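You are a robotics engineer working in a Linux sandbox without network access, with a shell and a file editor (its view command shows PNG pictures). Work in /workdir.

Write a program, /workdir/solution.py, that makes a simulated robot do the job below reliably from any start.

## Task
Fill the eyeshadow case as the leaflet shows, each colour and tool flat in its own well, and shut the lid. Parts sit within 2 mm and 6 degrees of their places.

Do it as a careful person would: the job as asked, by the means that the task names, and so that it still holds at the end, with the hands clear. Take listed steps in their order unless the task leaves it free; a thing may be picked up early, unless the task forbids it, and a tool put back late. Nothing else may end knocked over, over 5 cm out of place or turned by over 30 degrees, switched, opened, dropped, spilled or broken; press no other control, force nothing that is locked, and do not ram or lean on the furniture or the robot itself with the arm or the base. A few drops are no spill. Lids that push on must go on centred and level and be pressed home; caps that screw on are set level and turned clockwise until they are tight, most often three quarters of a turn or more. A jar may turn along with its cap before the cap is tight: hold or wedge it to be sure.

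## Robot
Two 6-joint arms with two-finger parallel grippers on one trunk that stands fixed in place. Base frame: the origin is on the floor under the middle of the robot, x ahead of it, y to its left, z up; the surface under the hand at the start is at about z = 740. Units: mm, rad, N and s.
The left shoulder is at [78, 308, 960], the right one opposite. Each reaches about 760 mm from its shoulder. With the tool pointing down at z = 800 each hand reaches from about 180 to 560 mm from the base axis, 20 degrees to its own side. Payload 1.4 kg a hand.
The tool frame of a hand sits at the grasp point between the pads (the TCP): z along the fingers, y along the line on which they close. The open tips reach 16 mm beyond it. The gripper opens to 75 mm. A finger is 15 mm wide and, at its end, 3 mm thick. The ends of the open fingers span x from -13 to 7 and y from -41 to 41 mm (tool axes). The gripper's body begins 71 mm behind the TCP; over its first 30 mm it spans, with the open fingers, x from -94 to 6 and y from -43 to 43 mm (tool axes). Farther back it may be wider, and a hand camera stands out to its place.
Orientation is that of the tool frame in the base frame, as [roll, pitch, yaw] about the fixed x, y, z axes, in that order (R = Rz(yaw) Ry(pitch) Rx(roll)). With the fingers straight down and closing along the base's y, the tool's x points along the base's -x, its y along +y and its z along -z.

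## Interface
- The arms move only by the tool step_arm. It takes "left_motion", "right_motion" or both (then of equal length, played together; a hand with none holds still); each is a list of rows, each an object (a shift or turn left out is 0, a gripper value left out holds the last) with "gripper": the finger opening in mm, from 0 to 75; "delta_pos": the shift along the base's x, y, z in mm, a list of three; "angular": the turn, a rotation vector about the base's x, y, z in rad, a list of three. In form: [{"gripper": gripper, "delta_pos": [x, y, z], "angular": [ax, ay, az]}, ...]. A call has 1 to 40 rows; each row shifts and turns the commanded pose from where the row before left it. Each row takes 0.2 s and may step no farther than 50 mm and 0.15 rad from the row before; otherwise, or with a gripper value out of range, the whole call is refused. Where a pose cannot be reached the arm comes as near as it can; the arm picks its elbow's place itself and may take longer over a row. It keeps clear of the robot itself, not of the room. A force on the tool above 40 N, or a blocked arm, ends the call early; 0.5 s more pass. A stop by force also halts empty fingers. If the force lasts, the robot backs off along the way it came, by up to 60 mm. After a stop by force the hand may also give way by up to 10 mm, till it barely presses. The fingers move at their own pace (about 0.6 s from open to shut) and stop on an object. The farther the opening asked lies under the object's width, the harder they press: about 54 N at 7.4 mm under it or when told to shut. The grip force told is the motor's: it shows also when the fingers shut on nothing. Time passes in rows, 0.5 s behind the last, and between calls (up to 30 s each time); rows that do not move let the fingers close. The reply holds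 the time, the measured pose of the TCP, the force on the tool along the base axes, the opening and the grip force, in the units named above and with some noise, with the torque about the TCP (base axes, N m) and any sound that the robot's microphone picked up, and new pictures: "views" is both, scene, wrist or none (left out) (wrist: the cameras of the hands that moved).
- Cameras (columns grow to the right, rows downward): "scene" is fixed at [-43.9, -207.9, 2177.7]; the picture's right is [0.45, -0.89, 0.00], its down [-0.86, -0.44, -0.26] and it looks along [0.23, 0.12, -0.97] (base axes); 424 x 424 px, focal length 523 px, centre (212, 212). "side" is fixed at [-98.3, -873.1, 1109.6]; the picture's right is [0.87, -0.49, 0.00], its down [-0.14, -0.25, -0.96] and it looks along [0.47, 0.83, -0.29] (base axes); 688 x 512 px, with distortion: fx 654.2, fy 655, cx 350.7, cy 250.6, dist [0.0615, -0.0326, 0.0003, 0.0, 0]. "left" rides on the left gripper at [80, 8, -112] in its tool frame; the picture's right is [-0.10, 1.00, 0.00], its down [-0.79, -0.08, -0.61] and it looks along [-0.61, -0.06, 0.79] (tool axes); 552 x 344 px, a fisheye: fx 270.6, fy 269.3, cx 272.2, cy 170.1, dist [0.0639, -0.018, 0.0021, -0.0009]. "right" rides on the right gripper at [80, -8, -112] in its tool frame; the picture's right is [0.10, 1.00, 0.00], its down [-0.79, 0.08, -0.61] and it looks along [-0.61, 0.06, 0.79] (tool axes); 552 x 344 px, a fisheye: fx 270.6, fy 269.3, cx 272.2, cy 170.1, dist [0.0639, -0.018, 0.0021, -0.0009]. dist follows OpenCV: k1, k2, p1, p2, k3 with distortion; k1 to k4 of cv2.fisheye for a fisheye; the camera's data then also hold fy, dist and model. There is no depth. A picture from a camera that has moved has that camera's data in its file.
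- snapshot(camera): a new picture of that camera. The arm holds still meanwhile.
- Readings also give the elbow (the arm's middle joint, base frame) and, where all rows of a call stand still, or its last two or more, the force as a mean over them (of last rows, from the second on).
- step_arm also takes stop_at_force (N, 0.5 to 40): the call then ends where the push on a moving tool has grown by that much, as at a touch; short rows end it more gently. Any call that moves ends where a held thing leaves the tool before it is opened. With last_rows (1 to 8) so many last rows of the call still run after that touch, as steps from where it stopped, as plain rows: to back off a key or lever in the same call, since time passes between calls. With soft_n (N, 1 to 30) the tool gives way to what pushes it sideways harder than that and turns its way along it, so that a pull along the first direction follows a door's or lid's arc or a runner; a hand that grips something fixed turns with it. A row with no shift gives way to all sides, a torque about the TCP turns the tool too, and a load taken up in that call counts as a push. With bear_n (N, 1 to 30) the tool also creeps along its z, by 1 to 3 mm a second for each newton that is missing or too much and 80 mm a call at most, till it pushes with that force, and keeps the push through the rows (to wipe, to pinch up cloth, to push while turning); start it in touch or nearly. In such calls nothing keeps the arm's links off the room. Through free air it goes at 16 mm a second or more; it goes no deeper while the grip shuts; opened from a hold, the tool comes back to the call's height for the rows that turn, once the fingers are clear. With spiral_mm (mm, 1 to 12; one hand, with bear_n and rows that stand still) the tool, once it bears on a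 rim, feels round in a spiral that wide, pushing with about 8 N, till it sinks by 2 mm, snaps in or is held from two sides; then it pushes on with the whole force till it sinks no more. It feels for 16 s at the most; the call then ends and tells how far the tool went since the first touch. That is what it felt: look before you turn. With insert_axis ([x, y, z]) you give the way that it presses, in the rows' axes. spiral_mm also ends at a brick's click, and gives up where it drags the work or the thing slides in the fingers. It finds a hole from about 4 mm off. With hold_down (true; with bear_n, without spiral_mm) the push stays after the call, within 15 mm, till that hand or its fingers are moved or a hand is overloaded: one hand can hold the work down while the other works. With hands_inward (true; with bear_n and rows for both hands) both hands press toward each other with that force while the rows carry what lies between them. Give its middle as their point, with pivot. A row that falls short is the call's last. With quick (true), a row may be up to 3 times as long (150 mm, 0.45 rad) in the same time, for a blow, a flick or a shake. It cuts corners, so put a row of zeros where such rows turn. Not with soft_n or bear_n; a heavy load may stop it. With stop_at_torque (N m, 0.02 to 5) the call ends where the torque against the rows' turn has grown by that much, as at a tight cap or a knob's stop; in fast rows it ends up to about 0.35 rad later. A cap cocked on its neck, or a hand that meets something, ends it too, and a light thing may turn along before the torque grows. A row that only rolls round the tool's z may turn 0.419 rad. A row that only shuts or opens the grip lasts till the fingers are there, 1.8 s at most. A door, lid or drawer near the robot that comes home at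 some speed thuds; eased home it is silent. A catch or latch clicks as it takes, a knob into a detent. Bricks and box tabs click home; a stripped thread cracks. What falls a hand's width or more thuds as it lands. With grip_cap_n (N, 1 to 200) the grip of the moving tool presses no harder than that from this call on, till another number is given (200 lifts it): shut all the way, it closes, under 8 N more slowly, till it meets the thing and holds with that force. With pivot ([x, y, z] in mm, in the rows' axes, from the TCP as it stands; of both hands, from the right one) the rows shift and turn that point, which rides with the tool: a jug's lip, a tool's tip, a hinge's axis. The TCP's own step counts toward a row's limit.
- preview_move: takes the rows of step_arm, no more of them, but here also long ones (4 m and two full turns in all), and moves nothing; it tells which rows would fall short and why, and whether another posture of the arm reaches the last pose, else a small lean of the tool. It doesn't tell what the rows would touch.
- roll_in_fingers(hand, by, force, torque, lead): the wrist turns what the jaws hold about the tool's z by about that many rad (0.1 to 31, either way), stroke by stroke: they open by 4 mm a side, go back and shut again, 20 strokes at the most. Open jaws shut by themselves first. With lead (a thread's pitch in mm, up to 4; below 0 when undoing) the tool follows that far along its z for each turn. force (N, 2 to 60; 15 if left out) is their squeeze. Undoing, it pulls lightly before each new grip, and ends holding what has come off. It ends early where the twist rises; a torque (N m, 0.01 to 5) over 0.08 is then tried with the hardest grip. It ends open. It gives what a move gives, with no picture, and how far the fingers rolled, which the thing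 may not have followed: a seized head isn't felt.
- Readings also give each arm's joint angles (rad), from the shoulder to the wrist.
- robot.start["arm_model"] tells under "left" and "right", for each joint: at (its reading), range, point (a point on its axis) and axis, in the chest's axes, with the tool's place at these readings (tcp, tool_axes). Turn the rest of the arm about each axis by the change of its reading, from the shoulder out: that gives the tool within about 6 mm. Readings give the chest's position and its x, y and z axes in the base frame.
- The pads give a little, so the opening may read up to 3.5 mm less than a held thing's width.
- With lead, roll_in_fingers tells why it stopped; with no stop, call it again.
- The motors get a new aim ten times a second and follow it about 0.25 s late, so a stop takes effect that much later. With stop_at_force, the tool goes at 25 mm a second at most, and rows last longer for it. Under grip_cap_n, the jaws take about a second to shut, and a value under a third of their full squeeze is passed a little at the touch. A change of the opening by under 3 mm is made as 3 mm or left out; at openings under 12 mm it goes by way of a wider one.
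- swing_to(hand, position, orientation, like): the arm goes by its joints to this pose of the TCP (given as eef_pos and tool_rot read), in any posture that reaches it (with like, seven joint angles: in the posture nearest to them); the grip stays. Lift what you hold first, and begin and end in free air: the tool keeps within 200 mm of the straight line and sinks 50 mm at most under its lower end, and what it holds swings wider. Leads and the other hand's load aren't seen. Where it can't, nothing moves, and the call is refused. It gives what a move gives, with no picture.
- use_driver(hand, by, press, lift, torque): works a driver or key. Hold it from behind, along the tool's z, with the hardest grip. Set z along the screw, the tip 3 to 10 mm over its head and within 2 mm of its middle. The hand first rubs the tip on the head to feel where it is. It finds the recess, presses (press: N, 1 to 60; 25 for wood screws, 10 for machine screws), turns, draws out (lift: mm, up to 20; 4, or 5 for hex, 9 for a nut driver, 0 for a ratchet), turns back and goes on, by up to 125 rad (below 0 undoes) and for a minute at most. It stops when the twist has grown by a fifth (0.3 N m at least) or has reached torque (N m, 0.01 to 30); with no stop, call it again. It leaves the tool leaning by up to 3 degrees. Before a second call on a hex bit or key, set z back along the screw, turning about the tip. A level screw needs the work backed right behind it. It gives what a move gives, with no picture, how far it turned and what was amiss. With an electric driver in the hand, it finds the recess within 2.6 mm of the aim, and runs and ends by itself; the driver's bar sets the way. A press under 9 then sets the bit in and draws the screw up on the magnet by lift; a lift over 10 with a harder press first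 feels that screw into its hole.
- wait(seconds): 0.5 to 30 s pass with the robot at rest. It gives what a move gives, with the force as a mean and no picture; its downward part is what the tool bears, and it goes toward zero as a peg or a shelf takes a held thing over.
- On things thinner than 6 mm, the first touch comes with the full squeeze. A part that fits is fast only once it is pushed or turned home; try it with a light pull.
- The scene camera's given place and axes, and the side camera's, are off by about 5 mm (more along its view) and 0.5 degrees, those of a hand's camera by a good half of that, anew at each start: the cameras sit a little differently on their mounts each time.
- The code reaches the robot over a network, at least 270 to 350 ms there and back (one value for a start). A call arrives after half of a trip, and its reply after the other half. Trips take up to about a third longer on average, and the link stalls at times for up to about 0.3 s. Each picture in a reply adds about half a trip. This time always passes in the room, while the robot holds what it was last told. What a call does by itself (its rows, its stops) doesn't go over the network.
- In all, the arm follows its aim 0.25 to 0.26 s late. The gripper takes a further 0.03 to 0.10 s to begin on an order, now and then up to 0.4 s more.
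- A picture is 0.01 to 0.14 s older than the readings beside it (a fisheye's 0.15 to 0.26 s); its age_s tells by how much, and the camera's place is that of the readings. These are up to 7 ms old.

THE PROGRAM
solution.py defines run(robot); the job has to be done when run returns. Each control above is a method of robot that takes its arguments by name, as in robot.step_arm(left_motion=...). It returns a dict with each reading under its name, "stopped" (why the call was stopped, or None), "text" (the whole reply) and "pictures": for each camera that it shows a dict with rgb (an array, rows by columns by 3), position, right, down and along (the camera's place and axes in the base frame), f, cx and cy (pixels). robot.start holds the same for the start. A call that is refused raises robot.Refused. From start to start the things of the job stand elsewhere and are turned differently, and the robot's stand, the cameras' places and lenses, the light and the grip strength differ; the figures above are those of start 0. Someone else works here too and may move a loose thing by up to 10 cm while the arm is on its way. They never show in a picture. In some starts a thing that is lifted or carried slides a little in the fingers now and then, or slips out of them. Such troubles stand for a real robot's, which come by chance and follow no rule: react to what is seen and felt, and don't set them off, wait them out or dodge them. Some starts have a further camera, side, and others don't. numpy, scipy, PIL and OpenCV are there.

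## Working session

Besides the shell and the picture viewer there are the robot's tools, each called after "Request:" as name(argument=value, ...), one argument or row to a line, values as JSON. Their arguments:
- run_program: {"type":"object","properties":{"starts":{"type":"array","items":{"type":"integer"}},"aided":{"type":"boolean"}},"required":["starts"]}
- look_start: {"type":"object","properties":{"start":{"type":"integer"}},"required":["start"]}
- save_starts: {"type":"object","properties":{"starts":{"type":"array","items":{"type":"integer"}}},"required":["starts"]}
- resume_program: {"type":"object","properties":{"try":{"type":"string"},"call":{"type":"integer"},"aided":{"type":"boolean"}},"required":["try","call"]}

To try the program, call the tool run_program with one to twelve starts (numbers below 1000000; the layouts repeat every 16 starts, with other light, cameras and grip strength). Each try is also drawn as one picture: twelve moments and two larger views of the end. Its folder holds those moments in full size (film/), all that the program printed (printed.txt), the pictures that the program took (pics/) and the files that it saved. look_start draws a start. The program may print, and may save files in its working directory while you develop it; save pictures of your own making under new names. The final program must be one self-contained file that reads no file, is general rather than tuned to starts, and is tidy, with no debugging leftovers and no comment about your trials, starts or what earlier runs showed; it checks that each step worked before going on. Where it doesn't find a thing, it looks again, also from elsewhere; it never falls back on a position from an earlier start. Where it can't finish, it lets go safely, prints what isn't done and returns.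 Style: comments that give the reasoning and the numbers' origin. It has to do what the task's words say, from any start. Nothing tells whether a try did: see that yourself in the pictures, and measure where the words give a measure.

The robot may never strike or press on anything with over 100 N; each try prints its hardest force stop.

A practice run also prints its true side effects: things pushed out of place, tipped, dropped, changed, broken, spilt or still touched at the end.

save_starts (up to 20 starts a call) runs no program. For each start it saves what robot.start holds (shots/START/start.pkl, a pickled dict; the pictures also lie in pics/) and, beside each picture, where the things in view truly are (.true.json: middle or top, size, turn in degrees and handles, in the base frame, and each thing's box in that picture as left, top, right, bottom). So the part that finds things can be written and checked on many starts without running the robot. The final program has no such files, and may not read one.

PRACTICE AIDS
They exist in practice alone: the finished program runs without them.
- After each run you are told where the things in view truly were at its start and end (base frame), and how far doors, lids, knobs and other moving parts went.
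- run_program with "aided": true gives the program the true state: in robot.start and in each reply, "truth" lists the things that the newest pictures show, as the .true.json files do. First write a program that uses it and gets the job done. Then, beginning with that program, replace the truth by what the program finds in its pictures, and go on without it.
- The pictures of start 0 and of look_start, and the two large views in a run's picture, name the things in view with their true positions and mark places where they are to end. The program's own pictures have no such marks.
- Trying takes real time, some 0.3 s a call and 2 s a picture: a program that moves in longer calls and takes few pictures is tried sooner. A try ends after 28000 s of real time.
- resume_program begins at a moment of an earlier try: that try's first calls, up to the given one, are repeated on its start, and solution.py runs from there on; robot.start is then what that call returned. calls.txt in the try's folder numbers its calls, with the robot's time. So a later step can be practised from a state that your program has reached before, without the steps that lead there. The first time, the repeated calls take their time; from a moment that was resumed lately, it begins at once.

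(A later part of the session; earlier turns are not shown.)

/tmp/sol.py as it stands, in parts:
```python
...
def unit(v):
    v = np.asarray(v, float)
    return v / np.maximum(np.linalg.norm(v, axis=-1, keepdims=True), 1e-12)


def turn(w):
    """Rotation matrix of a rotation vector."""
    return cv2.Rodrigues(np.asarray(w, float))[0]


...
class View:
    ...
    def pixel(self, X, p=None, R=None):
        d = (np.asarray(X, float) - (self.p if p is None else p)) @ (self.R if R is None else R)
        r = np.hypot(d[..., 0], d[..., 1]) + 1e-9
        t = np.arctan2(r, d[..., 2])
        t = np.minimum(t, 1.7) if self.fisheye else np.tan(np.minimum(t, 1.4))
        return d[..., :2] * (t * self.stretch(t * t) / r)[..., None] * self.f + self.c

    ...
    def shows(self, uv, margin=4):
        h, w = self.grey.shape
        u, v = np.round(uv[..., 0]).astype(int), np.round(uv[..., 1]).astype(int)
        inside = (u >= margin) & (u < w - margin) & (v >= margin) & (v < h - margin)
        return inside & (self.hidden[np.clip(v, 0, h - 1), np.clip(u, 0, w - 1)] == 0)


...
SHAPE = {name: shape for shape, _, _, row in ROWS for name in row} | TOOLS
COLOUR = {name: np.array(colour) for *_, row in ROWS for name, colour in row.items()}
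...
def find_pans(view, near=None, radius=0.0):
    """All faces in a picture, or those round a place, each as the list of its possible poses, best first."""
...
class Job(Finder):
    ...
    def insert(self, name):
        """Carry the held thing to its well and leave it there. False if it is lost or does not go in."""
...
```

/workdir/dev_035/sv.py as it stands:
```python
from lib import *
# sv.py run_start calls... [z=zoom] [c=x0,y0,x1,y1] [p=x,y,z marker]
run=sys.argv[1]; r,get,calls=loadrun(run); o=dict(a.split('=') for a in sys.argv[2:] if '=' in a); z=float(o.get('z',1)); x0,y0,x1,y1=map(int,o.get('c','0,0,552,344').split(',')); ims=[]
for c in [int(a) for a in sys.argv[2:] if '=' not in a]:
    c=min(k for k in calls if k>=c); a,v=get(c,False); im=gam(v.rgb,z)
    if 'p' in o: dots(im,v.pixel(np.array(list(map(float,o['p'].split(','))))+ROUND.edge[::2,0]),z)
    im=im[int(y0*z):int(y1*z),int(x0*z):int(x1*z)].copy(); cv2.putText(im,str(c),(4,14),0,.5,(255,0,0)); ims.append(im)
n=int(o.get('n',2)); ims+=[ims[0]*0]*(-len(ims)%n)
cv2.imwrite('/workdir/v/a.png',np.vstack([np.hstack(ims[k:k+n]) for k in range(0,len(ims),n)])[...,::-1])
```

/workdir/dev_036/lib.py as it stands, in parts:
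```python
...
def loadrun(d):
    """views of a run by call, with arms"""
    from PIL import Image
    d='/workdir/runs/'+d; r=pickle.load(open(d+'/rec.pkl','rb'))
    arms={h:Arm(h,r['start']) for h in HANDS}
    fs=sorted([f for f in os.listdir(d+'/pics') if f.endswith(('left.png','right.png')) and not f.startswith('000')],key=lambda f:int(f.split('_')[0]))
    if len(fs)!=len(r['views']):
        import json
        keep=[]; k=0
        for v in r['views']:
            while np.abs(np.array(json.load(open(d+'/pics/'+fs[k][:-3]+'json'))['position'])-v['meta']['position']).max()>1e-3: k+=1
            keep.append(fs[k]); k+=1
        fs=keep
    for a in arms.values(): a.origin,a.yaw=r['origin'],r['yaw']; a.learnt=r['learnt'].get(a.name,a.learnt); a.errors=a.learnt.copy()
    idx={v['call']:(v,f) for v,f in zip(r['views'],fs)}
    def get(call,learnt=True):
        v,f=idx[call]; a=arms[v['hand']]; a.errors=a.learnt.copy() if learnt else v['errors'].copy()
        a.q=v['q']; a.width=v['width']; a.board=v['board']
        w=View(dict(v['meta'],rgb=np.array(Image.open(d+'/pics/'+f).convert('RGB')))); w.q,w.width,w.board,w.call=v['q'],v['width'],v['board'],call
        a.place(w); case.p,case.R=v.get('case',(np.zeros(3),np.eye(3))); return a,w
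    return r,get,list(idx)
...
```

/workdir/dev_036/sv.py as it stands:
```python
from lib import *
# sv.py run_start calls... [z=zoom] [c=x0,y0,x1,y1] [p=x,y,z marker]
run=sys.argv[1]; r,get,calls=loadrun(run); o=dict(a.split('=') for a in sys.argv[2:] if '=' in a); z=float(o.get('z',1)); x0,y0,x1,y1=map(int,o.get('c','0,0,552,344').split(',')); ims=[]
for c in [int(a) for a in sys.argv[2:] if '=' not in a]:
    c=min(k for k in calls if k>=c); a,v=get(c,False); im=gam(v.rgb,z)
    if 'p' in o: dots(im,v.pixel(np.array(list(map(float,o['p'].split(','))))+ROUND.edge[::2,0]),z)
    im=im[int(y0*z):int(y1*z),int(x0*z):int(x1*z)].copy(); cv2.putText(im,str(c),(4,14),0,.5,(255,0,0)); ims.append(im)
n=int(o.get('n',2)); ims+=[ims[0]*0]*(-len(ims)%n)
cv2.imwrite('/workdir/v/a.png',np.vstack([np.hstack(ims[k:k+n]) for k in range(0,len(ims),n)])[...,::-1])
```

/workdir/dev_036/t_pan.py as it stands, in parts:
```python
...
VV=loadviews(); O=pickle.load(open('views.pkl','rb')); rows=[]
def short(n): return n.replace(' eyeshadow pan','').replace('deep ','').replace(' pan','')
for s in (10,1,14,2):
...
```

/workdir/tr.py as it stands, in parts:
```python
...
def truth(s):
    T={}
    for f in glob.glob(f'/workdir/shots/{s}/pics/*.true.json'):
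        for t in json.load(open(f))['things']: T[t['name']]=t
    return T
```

```bash
cd /workdir/dev; cat > t_col2.py <<'E'
from lib import *
import lib,re,json
sys.path.insert(0,'..')
from tr import truth
G=find_pans.__globals__
_m=G['misfits']
out=[]
runs=[os.path.basename(d) for d in sorted(glob.glob('../runs/038_*')+glob.glob('../runs/03[0-4]_*')+glob.glob('../runs/02[7-9]_*')) if os.path.exists(d+'/rec.pkl')]
t0=time.time()
for run in runs[::-1]:
    if time.time()-t0>420: break
    try: r,get,calls=loadrun(run)
    except Exception as e: continue
    s=int(run.split('start')[1])%16; T={}
    taken={}
    for l in open(f'../runs/{run}/log.txt'):
        w=l.split()
        if len(w)>3 and w[2]=='DONE': taken.setdefault(w[3],int(w[0]))
    for n,t in truth(s).items():
        n=n.replace(' eyeshadow pan','').replace('deep ','').replace(' pan','')
        if 25<t['tilt']<150 and n in COLOUR: T[n]=turn([0,0,-r['yaw']])@(np.array(t['centre'])-r['origin'])
    cnt={}
    for c in calls:
        a,v=get(c,False)
        for n,P in T.items():
            if c>taken.get(n,9999)-25 or cnt.get(n,0)>=6 or np.linalg.norm(v.p-P)>230 or not v.shows(v.pixel(P),20) or v.width<40: continue
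            G['misfits']=lambda shape,colour,dim=0:{k:min(x,1) for k,x in _m(shape,colour,dim).items() if k!='well'}
            F=[x[0] for x in find_pans(v,P,5)]
            G['misfits']=_m
            for f in F:
                if np.linalg.norm(f.p-4.5*f.R[:,2]-P)<8 and f.tilt>0.4 and f.shape is SHAPE[n] and f.support>.85:
                    out.append((run,c,n,f.tilt,f.sights[-1].colour/v.board,f.p,f.R[:,2],unit(v.p-f.p))); cnt[n]=cnt.get(n,0)+1
    pickle.dump(out,open('col2.pkl','wb'))
print(len(out),run)
E
(timeout 560 python3 t_col2.py > /tmp/col2.txt 2>&1 &) ; python3 sv.py 038_start117 180 221 223 226 375 378 n=3; cp ../v/a.png ../v/b.png; python3 sv.py 038_start112 536 539 552 555 577 580 n=3; python3 -c "
import cv2,numpy as np
cv2.imwrite('/workdir/v/a.png',np.vstack([cv2.imread('/workdir/v/b.png'),cv2.imread('/workdir/v/a.png')]))"; python3 an.py 038 117 112 | cut -c1-150; awk '$1>=530 && $1<=582' ../runs/038_start112/log.txt | grep "trim\|sits\|DONE\|NOT" | cut -c1-150
```

```text
turnb  98snr*trCP
appli  56sn |71rtrrCEsddd??
brush  93sn |98r*r*trCPn |113rtrrrCEsd??
penci  55sn |137rtrrCEsd??
pearl  88sn |160r*r*rrrCPn |177rtrrCEsd?
champ  112sn |204r*r*rCPn |219rtrrCEsd?
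rose  40sn |238rtrrCEsd?
bronz  44sn |256rtrrCEsd?
white  54sn |275ltrrrrCEsd?
grey  62sn |298lt(gone)rrCEsddd?
yello  43sn |321ltrrCEsd?
orang  48sn |339ltrrrCEsdd?
red  54sn |361ltrrCEsddd?
pink  52sn |384ltrrrrCEsd?
purpl  58sn |404ltrrrrCEsdd?
green  45sn |427ltrrCEsdd?
teal  42sn |448ltrrCEsd?
blue  43sn |466ltrrCEssd?
brown  100sn |488l*l*rCPn |502rtrrCEsdd?
black  397sn |525ltrrrCEsdssssdEsssssdEsdssssPsn |568rtrrrCEsssssdddEssssddsdEssddsssPsn |622rtrrrCEssssdd?-n |653rrCEsdd?
bronz  115s?????(CHECK)????????????????????n |709?
bronz  123s?????(CHECK)????????????????????n |751?
776 2043 swept [ 20.5  -14.49  10.75] (1.30 -5.50 2.60)
781 2065 pressed 7.45 True (-2.80 -1.90 17.70)
783 2072 END cpu 280.74
??????????????????????
turnp  60snX*
appli  80sn |61r*rnrtrrCEssd??
brush  64sn |89rtrrrrrCEsd??
penci  55sn |113rtrrCEsddd??
pearl  43sn |138rtrrrCEsd?
champ  202sn |162rtrrrrCEssss??-n |208rrrCEss?
rose  46sn |232rtrrCEsdd?
bronz  205sn |257r*r*rCPn |271rtrrCEssdddssdddsdEssdddssdddsddddEsddd?
white  64sn |342ltrrrCEsdd?
grey  46sn |363ltrrrCEsd?
yello  144sn |383lltbrrrrrn |395lltbrrrrrCEsddd?
orang  220sn |431l*l*brrCPn |447ltrrrCEsd?-n |477?lrCEsdd?
red  44sn |495ltrrrCEsd?
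pink  215sn |515ltrrrrCEsd?-n |541r(gone)n |549rrC(NH)n |559rrC(NH)n |568rrCEsddd?
purpl  74sn |590lltrrrCEssd?
green  55sn |611ltrrrrrCEsd?
teal  43sn |632ltrrCEsdd?
blue  90sn |655l*l*rCPn |669ltrrCEsdd?
brown  43sn |690ltrrCEsd?
black  146sn |710l*l*rrrCPn |727rtrrrrrn |741rtrrrCEsdd?
783 2148 swept [ 12.51 -15.58   3.71] (2.30 -4.30 2.00)
788 2170 pressed 8.58 True (-0.40 0.00 10.60)
790 2176 END cpu 379.51
??????????????????????
536 1378 trim [-1.33  1.41 -0.08  0.9   0.14  0.06 -0.1  -0.47  0.1 ] 0.69
539 1385 trim [  8.1  -11.34   1.07  -2.36  -0.42  -0.19  -0.2    2.28  -0.39] 0.71
545 1404 trim [ 0.12  2.   -0.9  -0.51 -0.08 -0.04  0.07  0.11  0.01] 0.75
552 1425 trim [-7.04  6.93 -0.36  0.73  0.09  0.   -0.43 -0.5   0.06] 0.68
555 1432 trim [  7.06 -10.12   1.41  -2.43  -0.45  -0.21  -0.3    2.18  -0.39] 0.80
580 1501 trim [ 2.23 10.42 -0.76  0.18  0.01  0.02 -0.07  0.64 -0.03] 0.92
```

View /workdir/v/a.png

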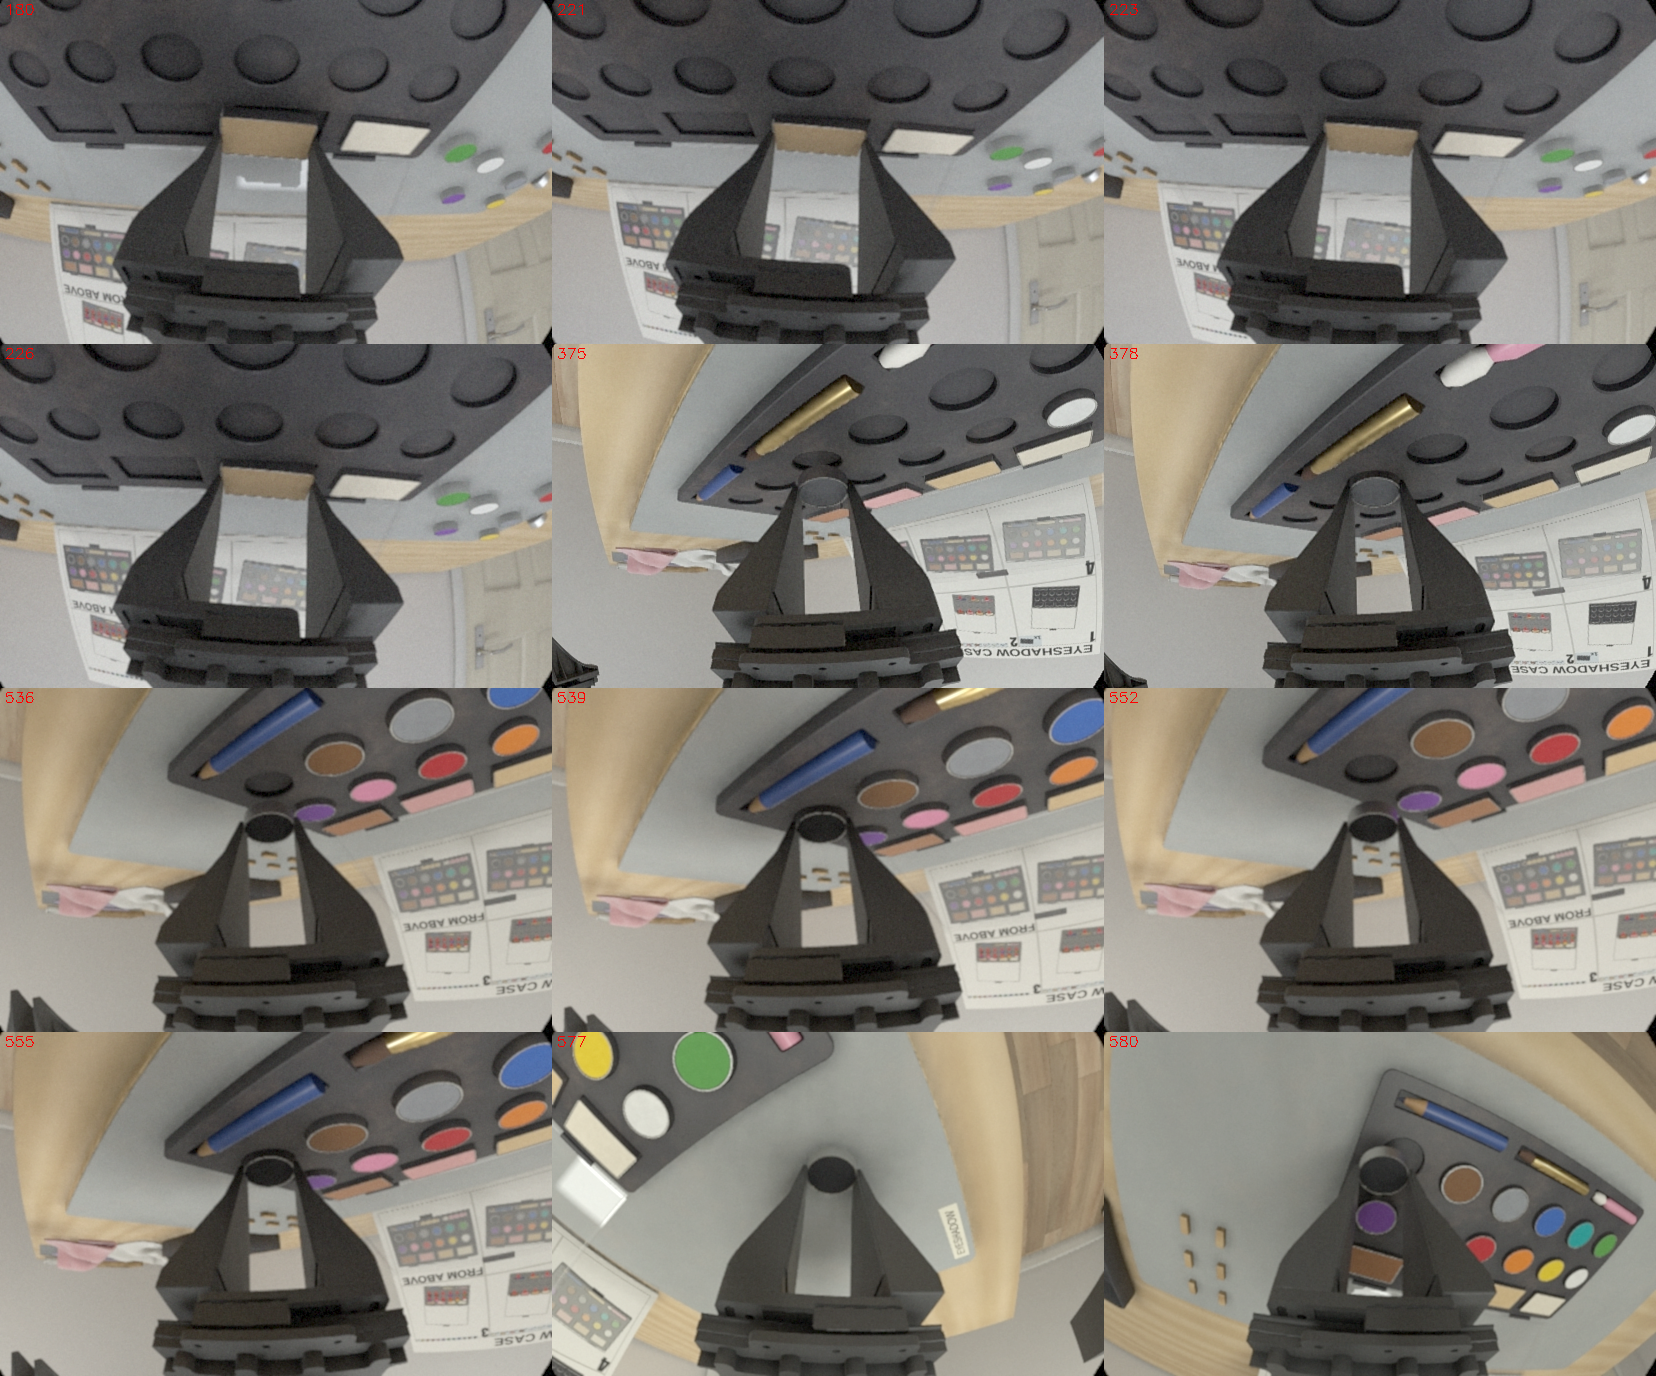

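```bash
cd /workdir/dev; sed -n 1,248p p1_core.py | grep -n "^def \|^class " ; sed -n '/^def solve/,/^def match/p' p1_core.py; sed -n '/^def across/,/^def solve/p' p1_core.py | head -80
```

```text
27:def unit(v):
32:def turn(w):
37:def turn_of(R):
42:def wrap(a, period=2 * np.pi):
46:def heading(a):
50:def tool_axes(yaw, pitch=0.0):
55:def solve(residual, x, spread, noise, soft, rounds=2):
71:class View:
129:class Chain:
185:def trace(start, end, outward, count):
192:def placed(edge, p, R):
198:def across(view, edge):
205:def profiles(view, image, uv, n, reach):
213:def peaks(s, score):
220:def find_steps(view, edge, reach):
231:def match(view, outlines, xs, ys, yaws, gap):
247:def around(middle, span, step):
def solve(residual, x, spread, noise, soft, rounds=2):
    """Least squares with a zero-mean prior of the given spread; misfits beyond `soft` count less (Cauchy)."""
    x, prior = np.array(x, float), 1 / np.square(spread)
    for _ in range(rounds):
        r = residual(x)
        J = np.stack([(residual(x + 1e-3 * e) - r) / 1e-3 for e in np.eye(len(x))], 1)
        step = np.zeros(len(x))
        for scale in (4 * soft, 2 * soft, soft, soft, soft):
            w = 1 / (1 + ((r + J @ step) / scale) ** 2) / np.square(noise)
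            step = -np.linalg.solve(J.T @ (J * w[:, None]) + np.diag(prior), J.T @ (w * r) + prior * x)
        x += step
    return x


# ---------------------------------------------------------------- pictures

class View:
    """A picture with its lens model and the place (p) and axes (R) of its camera."""

    def __init__(self, picture):
        self.rgb = np.asarray(picture["rgb"], np.float32)
        self.grey = self.rgb.mean(2)
        self.p = np.array(picture["position"], float)
        u, _, vt = np.linalg.svd(np.array([picture[k] for k in ("right", "down", "along")], float).T)
        self.R = u @ vt
        self.f = np.array([picture["f"], picture.get("fy", picture["f"])], float)
        self.c = np.array([picture["cx"], picture["cy"]], float)
        self.fisheye = picture.get("model") == "fisheye"
        self.k = np.array(picture.get("dist", np.zeros(5)), float)
        self.hidden = np.zeros(self.grey.shape, np.uint8)

    def stretch(self, s):
        """Radial distortion factor for a squared angle (fisheye) or a squared tangent."""
        k = self.k
        if self.fisheye:
            return 1 + s * (k[0] + s * (k[1] + s * (k[2] + s * k[3])))
        return 1 + np.minimum(s, 1) * (k[0] + np.minimum(s, 1) * k[1])

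    def pixel(self, X, p=None, R=None):
        d = (np.asarray(X, float) - (self.p if p is None else p)) @ (self.R if R is None else R)
        r = np.hypot(d[..., 0], d[..., 1]) + 1e-9
        t = np.arctan2(r, d[..., 2])
        t = np.minimum(t, 1.7) if self.fisheye else np.tan(np.minimum(t, 1.4))
        return d[..., :2] * (t * self.stretch(t * t) / r)[..., None] * self.f + self.c

    def ray(self, uv):
        a = (np.asarray(uv, float) - self.c) / self.f
        bent = t = np.linalg.norm(a, axis=-1) + 1e-9
        for _ in range(8):
            t = bent / self.stretch(t * t)
        t = t if self.fisheye else np.arctan(t)
        return np.concatenate([a * (np.sin(t) / bent)[..., None], np.cos(t)[..., None]], -1) @ self.R.T

    def on_level(self, uv, z):
        d = self.ray(uv)
        return self.p + d * ((z - self.p[2]) / np.minimum(d[..., 2], -1e-3))[..., None]

    def sample(self, image, uv):
        uv = np.asarray(uv, np.float32)
        flat = uv.reshape(-1, 2)
        rows = -(-len(flat) // 1024)
        grid = np.resize(flat, (max(rows, 1) * 1024, 2)).reshape(-1, 1024, 2)
        out = cv2.remap(image, grid, None, cv2.INTER_CUBIC, borderMode=cv2.BORDER_REPLICATE)
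        return out.reshape(-1, *image.shape[2:])[:len(flat)].reshape(uv.shape[:-1] + image.shape[2:])

    def shows(self, uv, margin=4):
        h, w = self.grey.shape
        u, v = np.round(uv[..., 0]).astype(int), np.round(uv[..., 1]).astype(int)
        inside = (u >= margin) & (u < w - margin) & (v >= margin) & (v < h - margin)
        return inside & (self.hidden[np.clip(v, 0, h - 1), np.clip(u, 0, w - 1)] == 0)


# ---------------------------------------------------------------- kinematics

class Chain:
    """One arm: a swivel, three parallel pitch joints, a sideways wrist joint and a roll."""
    USED = [0, 1, 3, 4, 5, 6]  # the third of the seven reported joints does not exist on this arm

    def __init__(self, model, chest, axes):
        self.at = np.array(model["at"], float)[self.USED]
        self.range = np.array(model["range"], float)[self.USED]
        self.point = np.array(model["point"], float)[self.USED] @ axes + chest
        self.axis = unit(np.array(model["axis"], float)[self.USED] @ axes)
        self.tcp = np.array(model["tcp"], float) @ axes + chest
        u, _, vt = np.linalg.svd((np.array(model["tool_axes"], float) @ axes).T)
        self.R = u @ vt
        self.base = self.point[0]
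        # The last two axes meet in a point that rides with the tool.
        s = np.linalg.lstsq(np.c_[self.axis[4], -self.axis[5]], self.point[5] - self.point[4], rcond=None)[0]
        wrist = self.point[4] + s[0] * self.axis[4]
        self.wrist = (wrist - self.tcp) @ self.R
        self.hand = np.linalg.norm(wrist - self.point[3])
        self.upper, self.fore = np.linalg.norm(np.diff(self.point[1:4], axis=0), axis=1)
        self.shoulder = np.array([np.linalg.norm((self.point[1] - self.base)[:2]), self.point[1, 2]])
        side = np.cross(UP, unit((wrist - self.base) * [1, 1, 0]))
        self.sense = np.sign([self.axis[0] @ UP, *(self.axis[1:4] @ side),
                              self.axis[4] @ np.cross(side, self.R[:, 2]), self.axis[5] @ self.R[:, 2]])
        self.zero = self.angles(self.tcp, self.R)[0]

    def forward(self, q):
        R, t = np.eye(3), np.zeros(3)
        for point, axis, angle in zip(self.point, self.axis, q - self.at):
            Q = turn(axis * angle)
            R, t = R @ Q, t + R @ (point - Q @ point)
        return R @ self.tcp + t, R @ self.R

    def angles(self, p, R):
        """Link angles for a pose, and by how many mm the stretched arm would outreach it."""
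        wrist = p + R @ self.wrist - self.base * [1, 1, 0]
        swivel = np.arctan2(wrist[1], wrist[0])
        x, _, z = (turn([0, 0, -swivel]) @ R).T
        hand = np.arctan2(-z[0], -z[2])
        along = np.array([-np.sin(hand), 0, -np.cos(hand)])
        across = np.array([along[2], 0, -along[0]])
        sideways = np.arctan2(-z[1], z @ along)
        roll = np.arctan2(x @ np.cross(z, across), x @ across)
        r, h = np.array([np.hypot(*wrist[:2]), wrist[2]]) - self.hand * along[::2] - self.shoulder
        d = np.hypot(r, h)
        a, b = self.upper, self.fore
        elbow = np.arccos(np.clip((d * d - a * a - b * b) / (2 * a * b), -1, 1))
        upper = np.arctan2(r, h) - np.arctan2(b * np.sin(elbow), a + b * np.cos(elbow))
        return np.array([swivel, upper, elbow, hand - upper - elbow, sideways, roll]), a + b - d

    def inverse(self, p, R):
        angles, spare = self.angles(p, R)
        return self.at + (angles - self.zero) * self.sense, spare


# ---------------------------------------------------------------- edges

def trace(start, end, outward, count):
    """Points along a straight edge, as rows of place, direction and the way to its bright side."""
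    start, end = np.array(start, float), np.array(end, float)
    share = (np.arange(count)[:, None] + 0.5) / count
    return np.stack(np.broadcast_arrays(start + share * (end - start), unit(end - start), outward), 1)


def placed(edge, p, R):
    edge = edge @ R.T
    edge[:, 0] += p
    return edge


def across(view, edge):
    """Pixels of edge points and the picture's directions across the edge, toward its bright side."""
    uv = view.pixel(edge[:, 0])
    n = unit(view.pixel(edge[:, 0] + 0.1 * edge[:, 1]) - uv)[:, ::-1] * [1, -1]
    return uv, n * np.sign(((view.pixel(edge[:, 0] + 0.1 * edge[:, 2]) - uv) * n).sum(1, keepdims=True))


def profiles(view, image, uv, n, reach):
    """The image along each direction in quarter pixels, averaged over three pixels' width."""
    s = np.arange(-reach - 1, reach + 1.01, 0.25)
    t = n[:, ::-1] * [1, -1]
    at = uv[:, None] + n[:, None] * s[:, None]
    return s, sum(view.sample(image, at + k * t[:, None]) for k in (-1, 0, 1)) / 3


def peaks(s, score):
    """Where each row of scores is highest, between samples, and that height (0 if it is at an end)."""
    k = score[:, 4:-4].argmax(1) + 4
    a, b, c = (score[np.arange(len(k)), k + i] for i in (-1, 0, 1))
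    return s[k] + 0.125 * (a - c) / np.minimum(a - 2 * b + c, -1e-6), b * (k > 4) * (k < len(s) - 5)


def find_steps(view, edge, reach):
    """The dark-to-bright steps within `reach` pixels of an edge: model points, pixels found, normals."""
    uv, n = across(view, edge)
    seen = view.shows(uv - n * min(reach, 4)) & view.shows(uv + n * min(reach, 4))
    edge, uv, n = edge[seen], uv[seen], n[seen]
    s, grey = profiles(view, view.grey, uv, n, reach)
    offset, slope = peaks(s, 4 * ndi.gaussian_filter1d(grey, 2.0, axis=1, order=1))
    good = slope > 0.06 * grey.mean(1)
    return edge[good, 0], (uv + n * offset[:, None])[good], n[good]


def match(view, outlines, xs, ys, yaws, gap):
def across(view, edge):
    """Pixels of edge points and the picture's directions across the edge, toward its bright side."""
    uv = view.pixel(edge[:, 0])
    n = unit(view.pixel(edge[:, 0] + 0.1 * edge[:, 1]) - uv)[:, ::-1] * [1, -1]
    return uv, n * np.sign(((view.pixel(edge[:, 0] + 0.1 * edge[:, 2]) - uv) * n).sum(1, keepdims=True))


def profiles(view, image, uv, n, reach):
    """The image along each direction in quarter pixels, averaged over three pixels' width."""
    s = np.arange(-reach - 1, reach + 1.01, 0.25)
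    t = n[:, ::-1] * [1, -1]
    at = uv[:, None] + n[:, None] * s[:, None]
    return s, sum(view.sample(image, at + k * t[:, None]) for k in (-1, 0, 1)) / 3


def peaks(s, score):
    """Where each row of scores is highest, between samples, and that height (0 if it is at an end)."""
    k = score[:, 4:-4].argmax(1) + 4
    a, b, c = (score[np.arange(len(k)), k + i] for i in (-1, 0, 1))
    return s[k] + 0.125 * (a - c) / np.minimum(a - 2 * b + c, -1e-6), b * (k > 4) * (k < len(s) - 5)


def find_steps(view, edge, reach):
    """The dark-to-bright steps within `reach` pixels of an edge: model points, pixels found, normals."""
    uv, n = across(view, edge)
    seen = view.shows(uv - n * min(reach, 4)) & view.shows(uv + n * min(reach, 4))
    edge, uv, n = edge[seen], uv[seen], n[seen]
    s, grey = profiles(view, view.grey, uv, n, reach)
    offset, slope = peaks(s, 4 * ndi.gaussian_filter1d(grey, 2.0, axis=1, order=1))
    good = slope > 0.06 * grey.mean(1)
    return edge[good, 0], (uv + n * offset[:, None])[good], n[good]


def match(view, outlines, xs, ys, yaws, gap):
    """The shift and turn of some (image, edge) pairs that best puts dark inside the edges and light outside."""
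    shifts = np.array([(x, y, 0) for x in xs for y in ys], np.float32)
    best = (-np.inf,)
    for yaw in yaws:
        score = 0
        for image, edge in outlines:
            uv = [view.pixel((edge[:, 0] + d * edge[:, 2]) @ turn([0, 0, yaw]).T + shifts[:, None])
                  for d in (-gap, gap)]
            inner, outer = (view.sample(image, at) for at in uv)
            contrast = np.clip((outer - inner) / (np.abs(outer) + 5), -0.4, 0.4) / 0.4
            score = score + (contrast * view.shows(uv[0]) * view.shows(uv[1])).mean(1) / len(outlines)
        best = max(best, (score.max(), yaw, int(score.argmax())))
    return shifts[best[2]].astype(float), best[1], best[0]


def around(middle, span, step):
    return middle + step * np.arange(-(span // step), span // step + 1)
```

```bash
cd /workdir; cat /tmp/col2.txt | tail -40; ls dev; wc -l dev/p*.py
```

```text
a.pkl
a2.pkl
an.py
an2.py
ba.pkl
body_d.pkl
build.py
cal.pkl
cam.py
caseba.py
col2.pkl
devtail.py
e_body.py
e_cap.py
e_drift.py
e_far.py
e_full.py
e_hard.py
e_lid.py
e_lid2.py
e_mix.py
e_run.py
e_spiral.py
e_step.py
e_touch.py
e_turn.py
ed.py
ends.py
ex3.py
ex4.py
exh.py
exhead.py
fba.py
fing.py
kfit.py
kin.py
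lib.py
mine.py
mine2.py
mine3.py
mine4.py
mkviews.py
mont.py
mp.py
p1_core.py
p2_model.py
p3_arm.py
p4_pans.py
p5_room.py
p6_move.py
p7_plan.py
p8_find.py
p9_job.py
prof.py
rows.pkl
sv.py
t_204.py
t_204b.py
t_body.py
t_body2.py
t_body3.py
t_cal.py
t_cal2.py
t_casemove.py
t_col.py
t_col2.py
t_far.py
t_far2.py
t_far3.py
t_graze.py
t_joint.py
t_k.py
t_leaf.py
t_lean.py
t_lid.py
t_or.py
t_pan.py
t_plan.py
t_ring.py
t_ring2.py
t_rows.py
t_search.py
t_sit.py
t_tmp.py
t_tmp2.py
t_tool.py
t_trim.py
t_v.py
t_wells.py
views.pkl
   248 dev/p1_core.py
   210 dev/p2_model.py
   269 dev/p3_arm.py
   341 dev/p4_pans.py
    77 dev/p5_room.py
   219 dev/p6_move.py
   308 dev/p7_plan.py
   289 dev/p8_find.py
   468 dev/p9_job.py
    21 dev/prof.py
  2450 total
```

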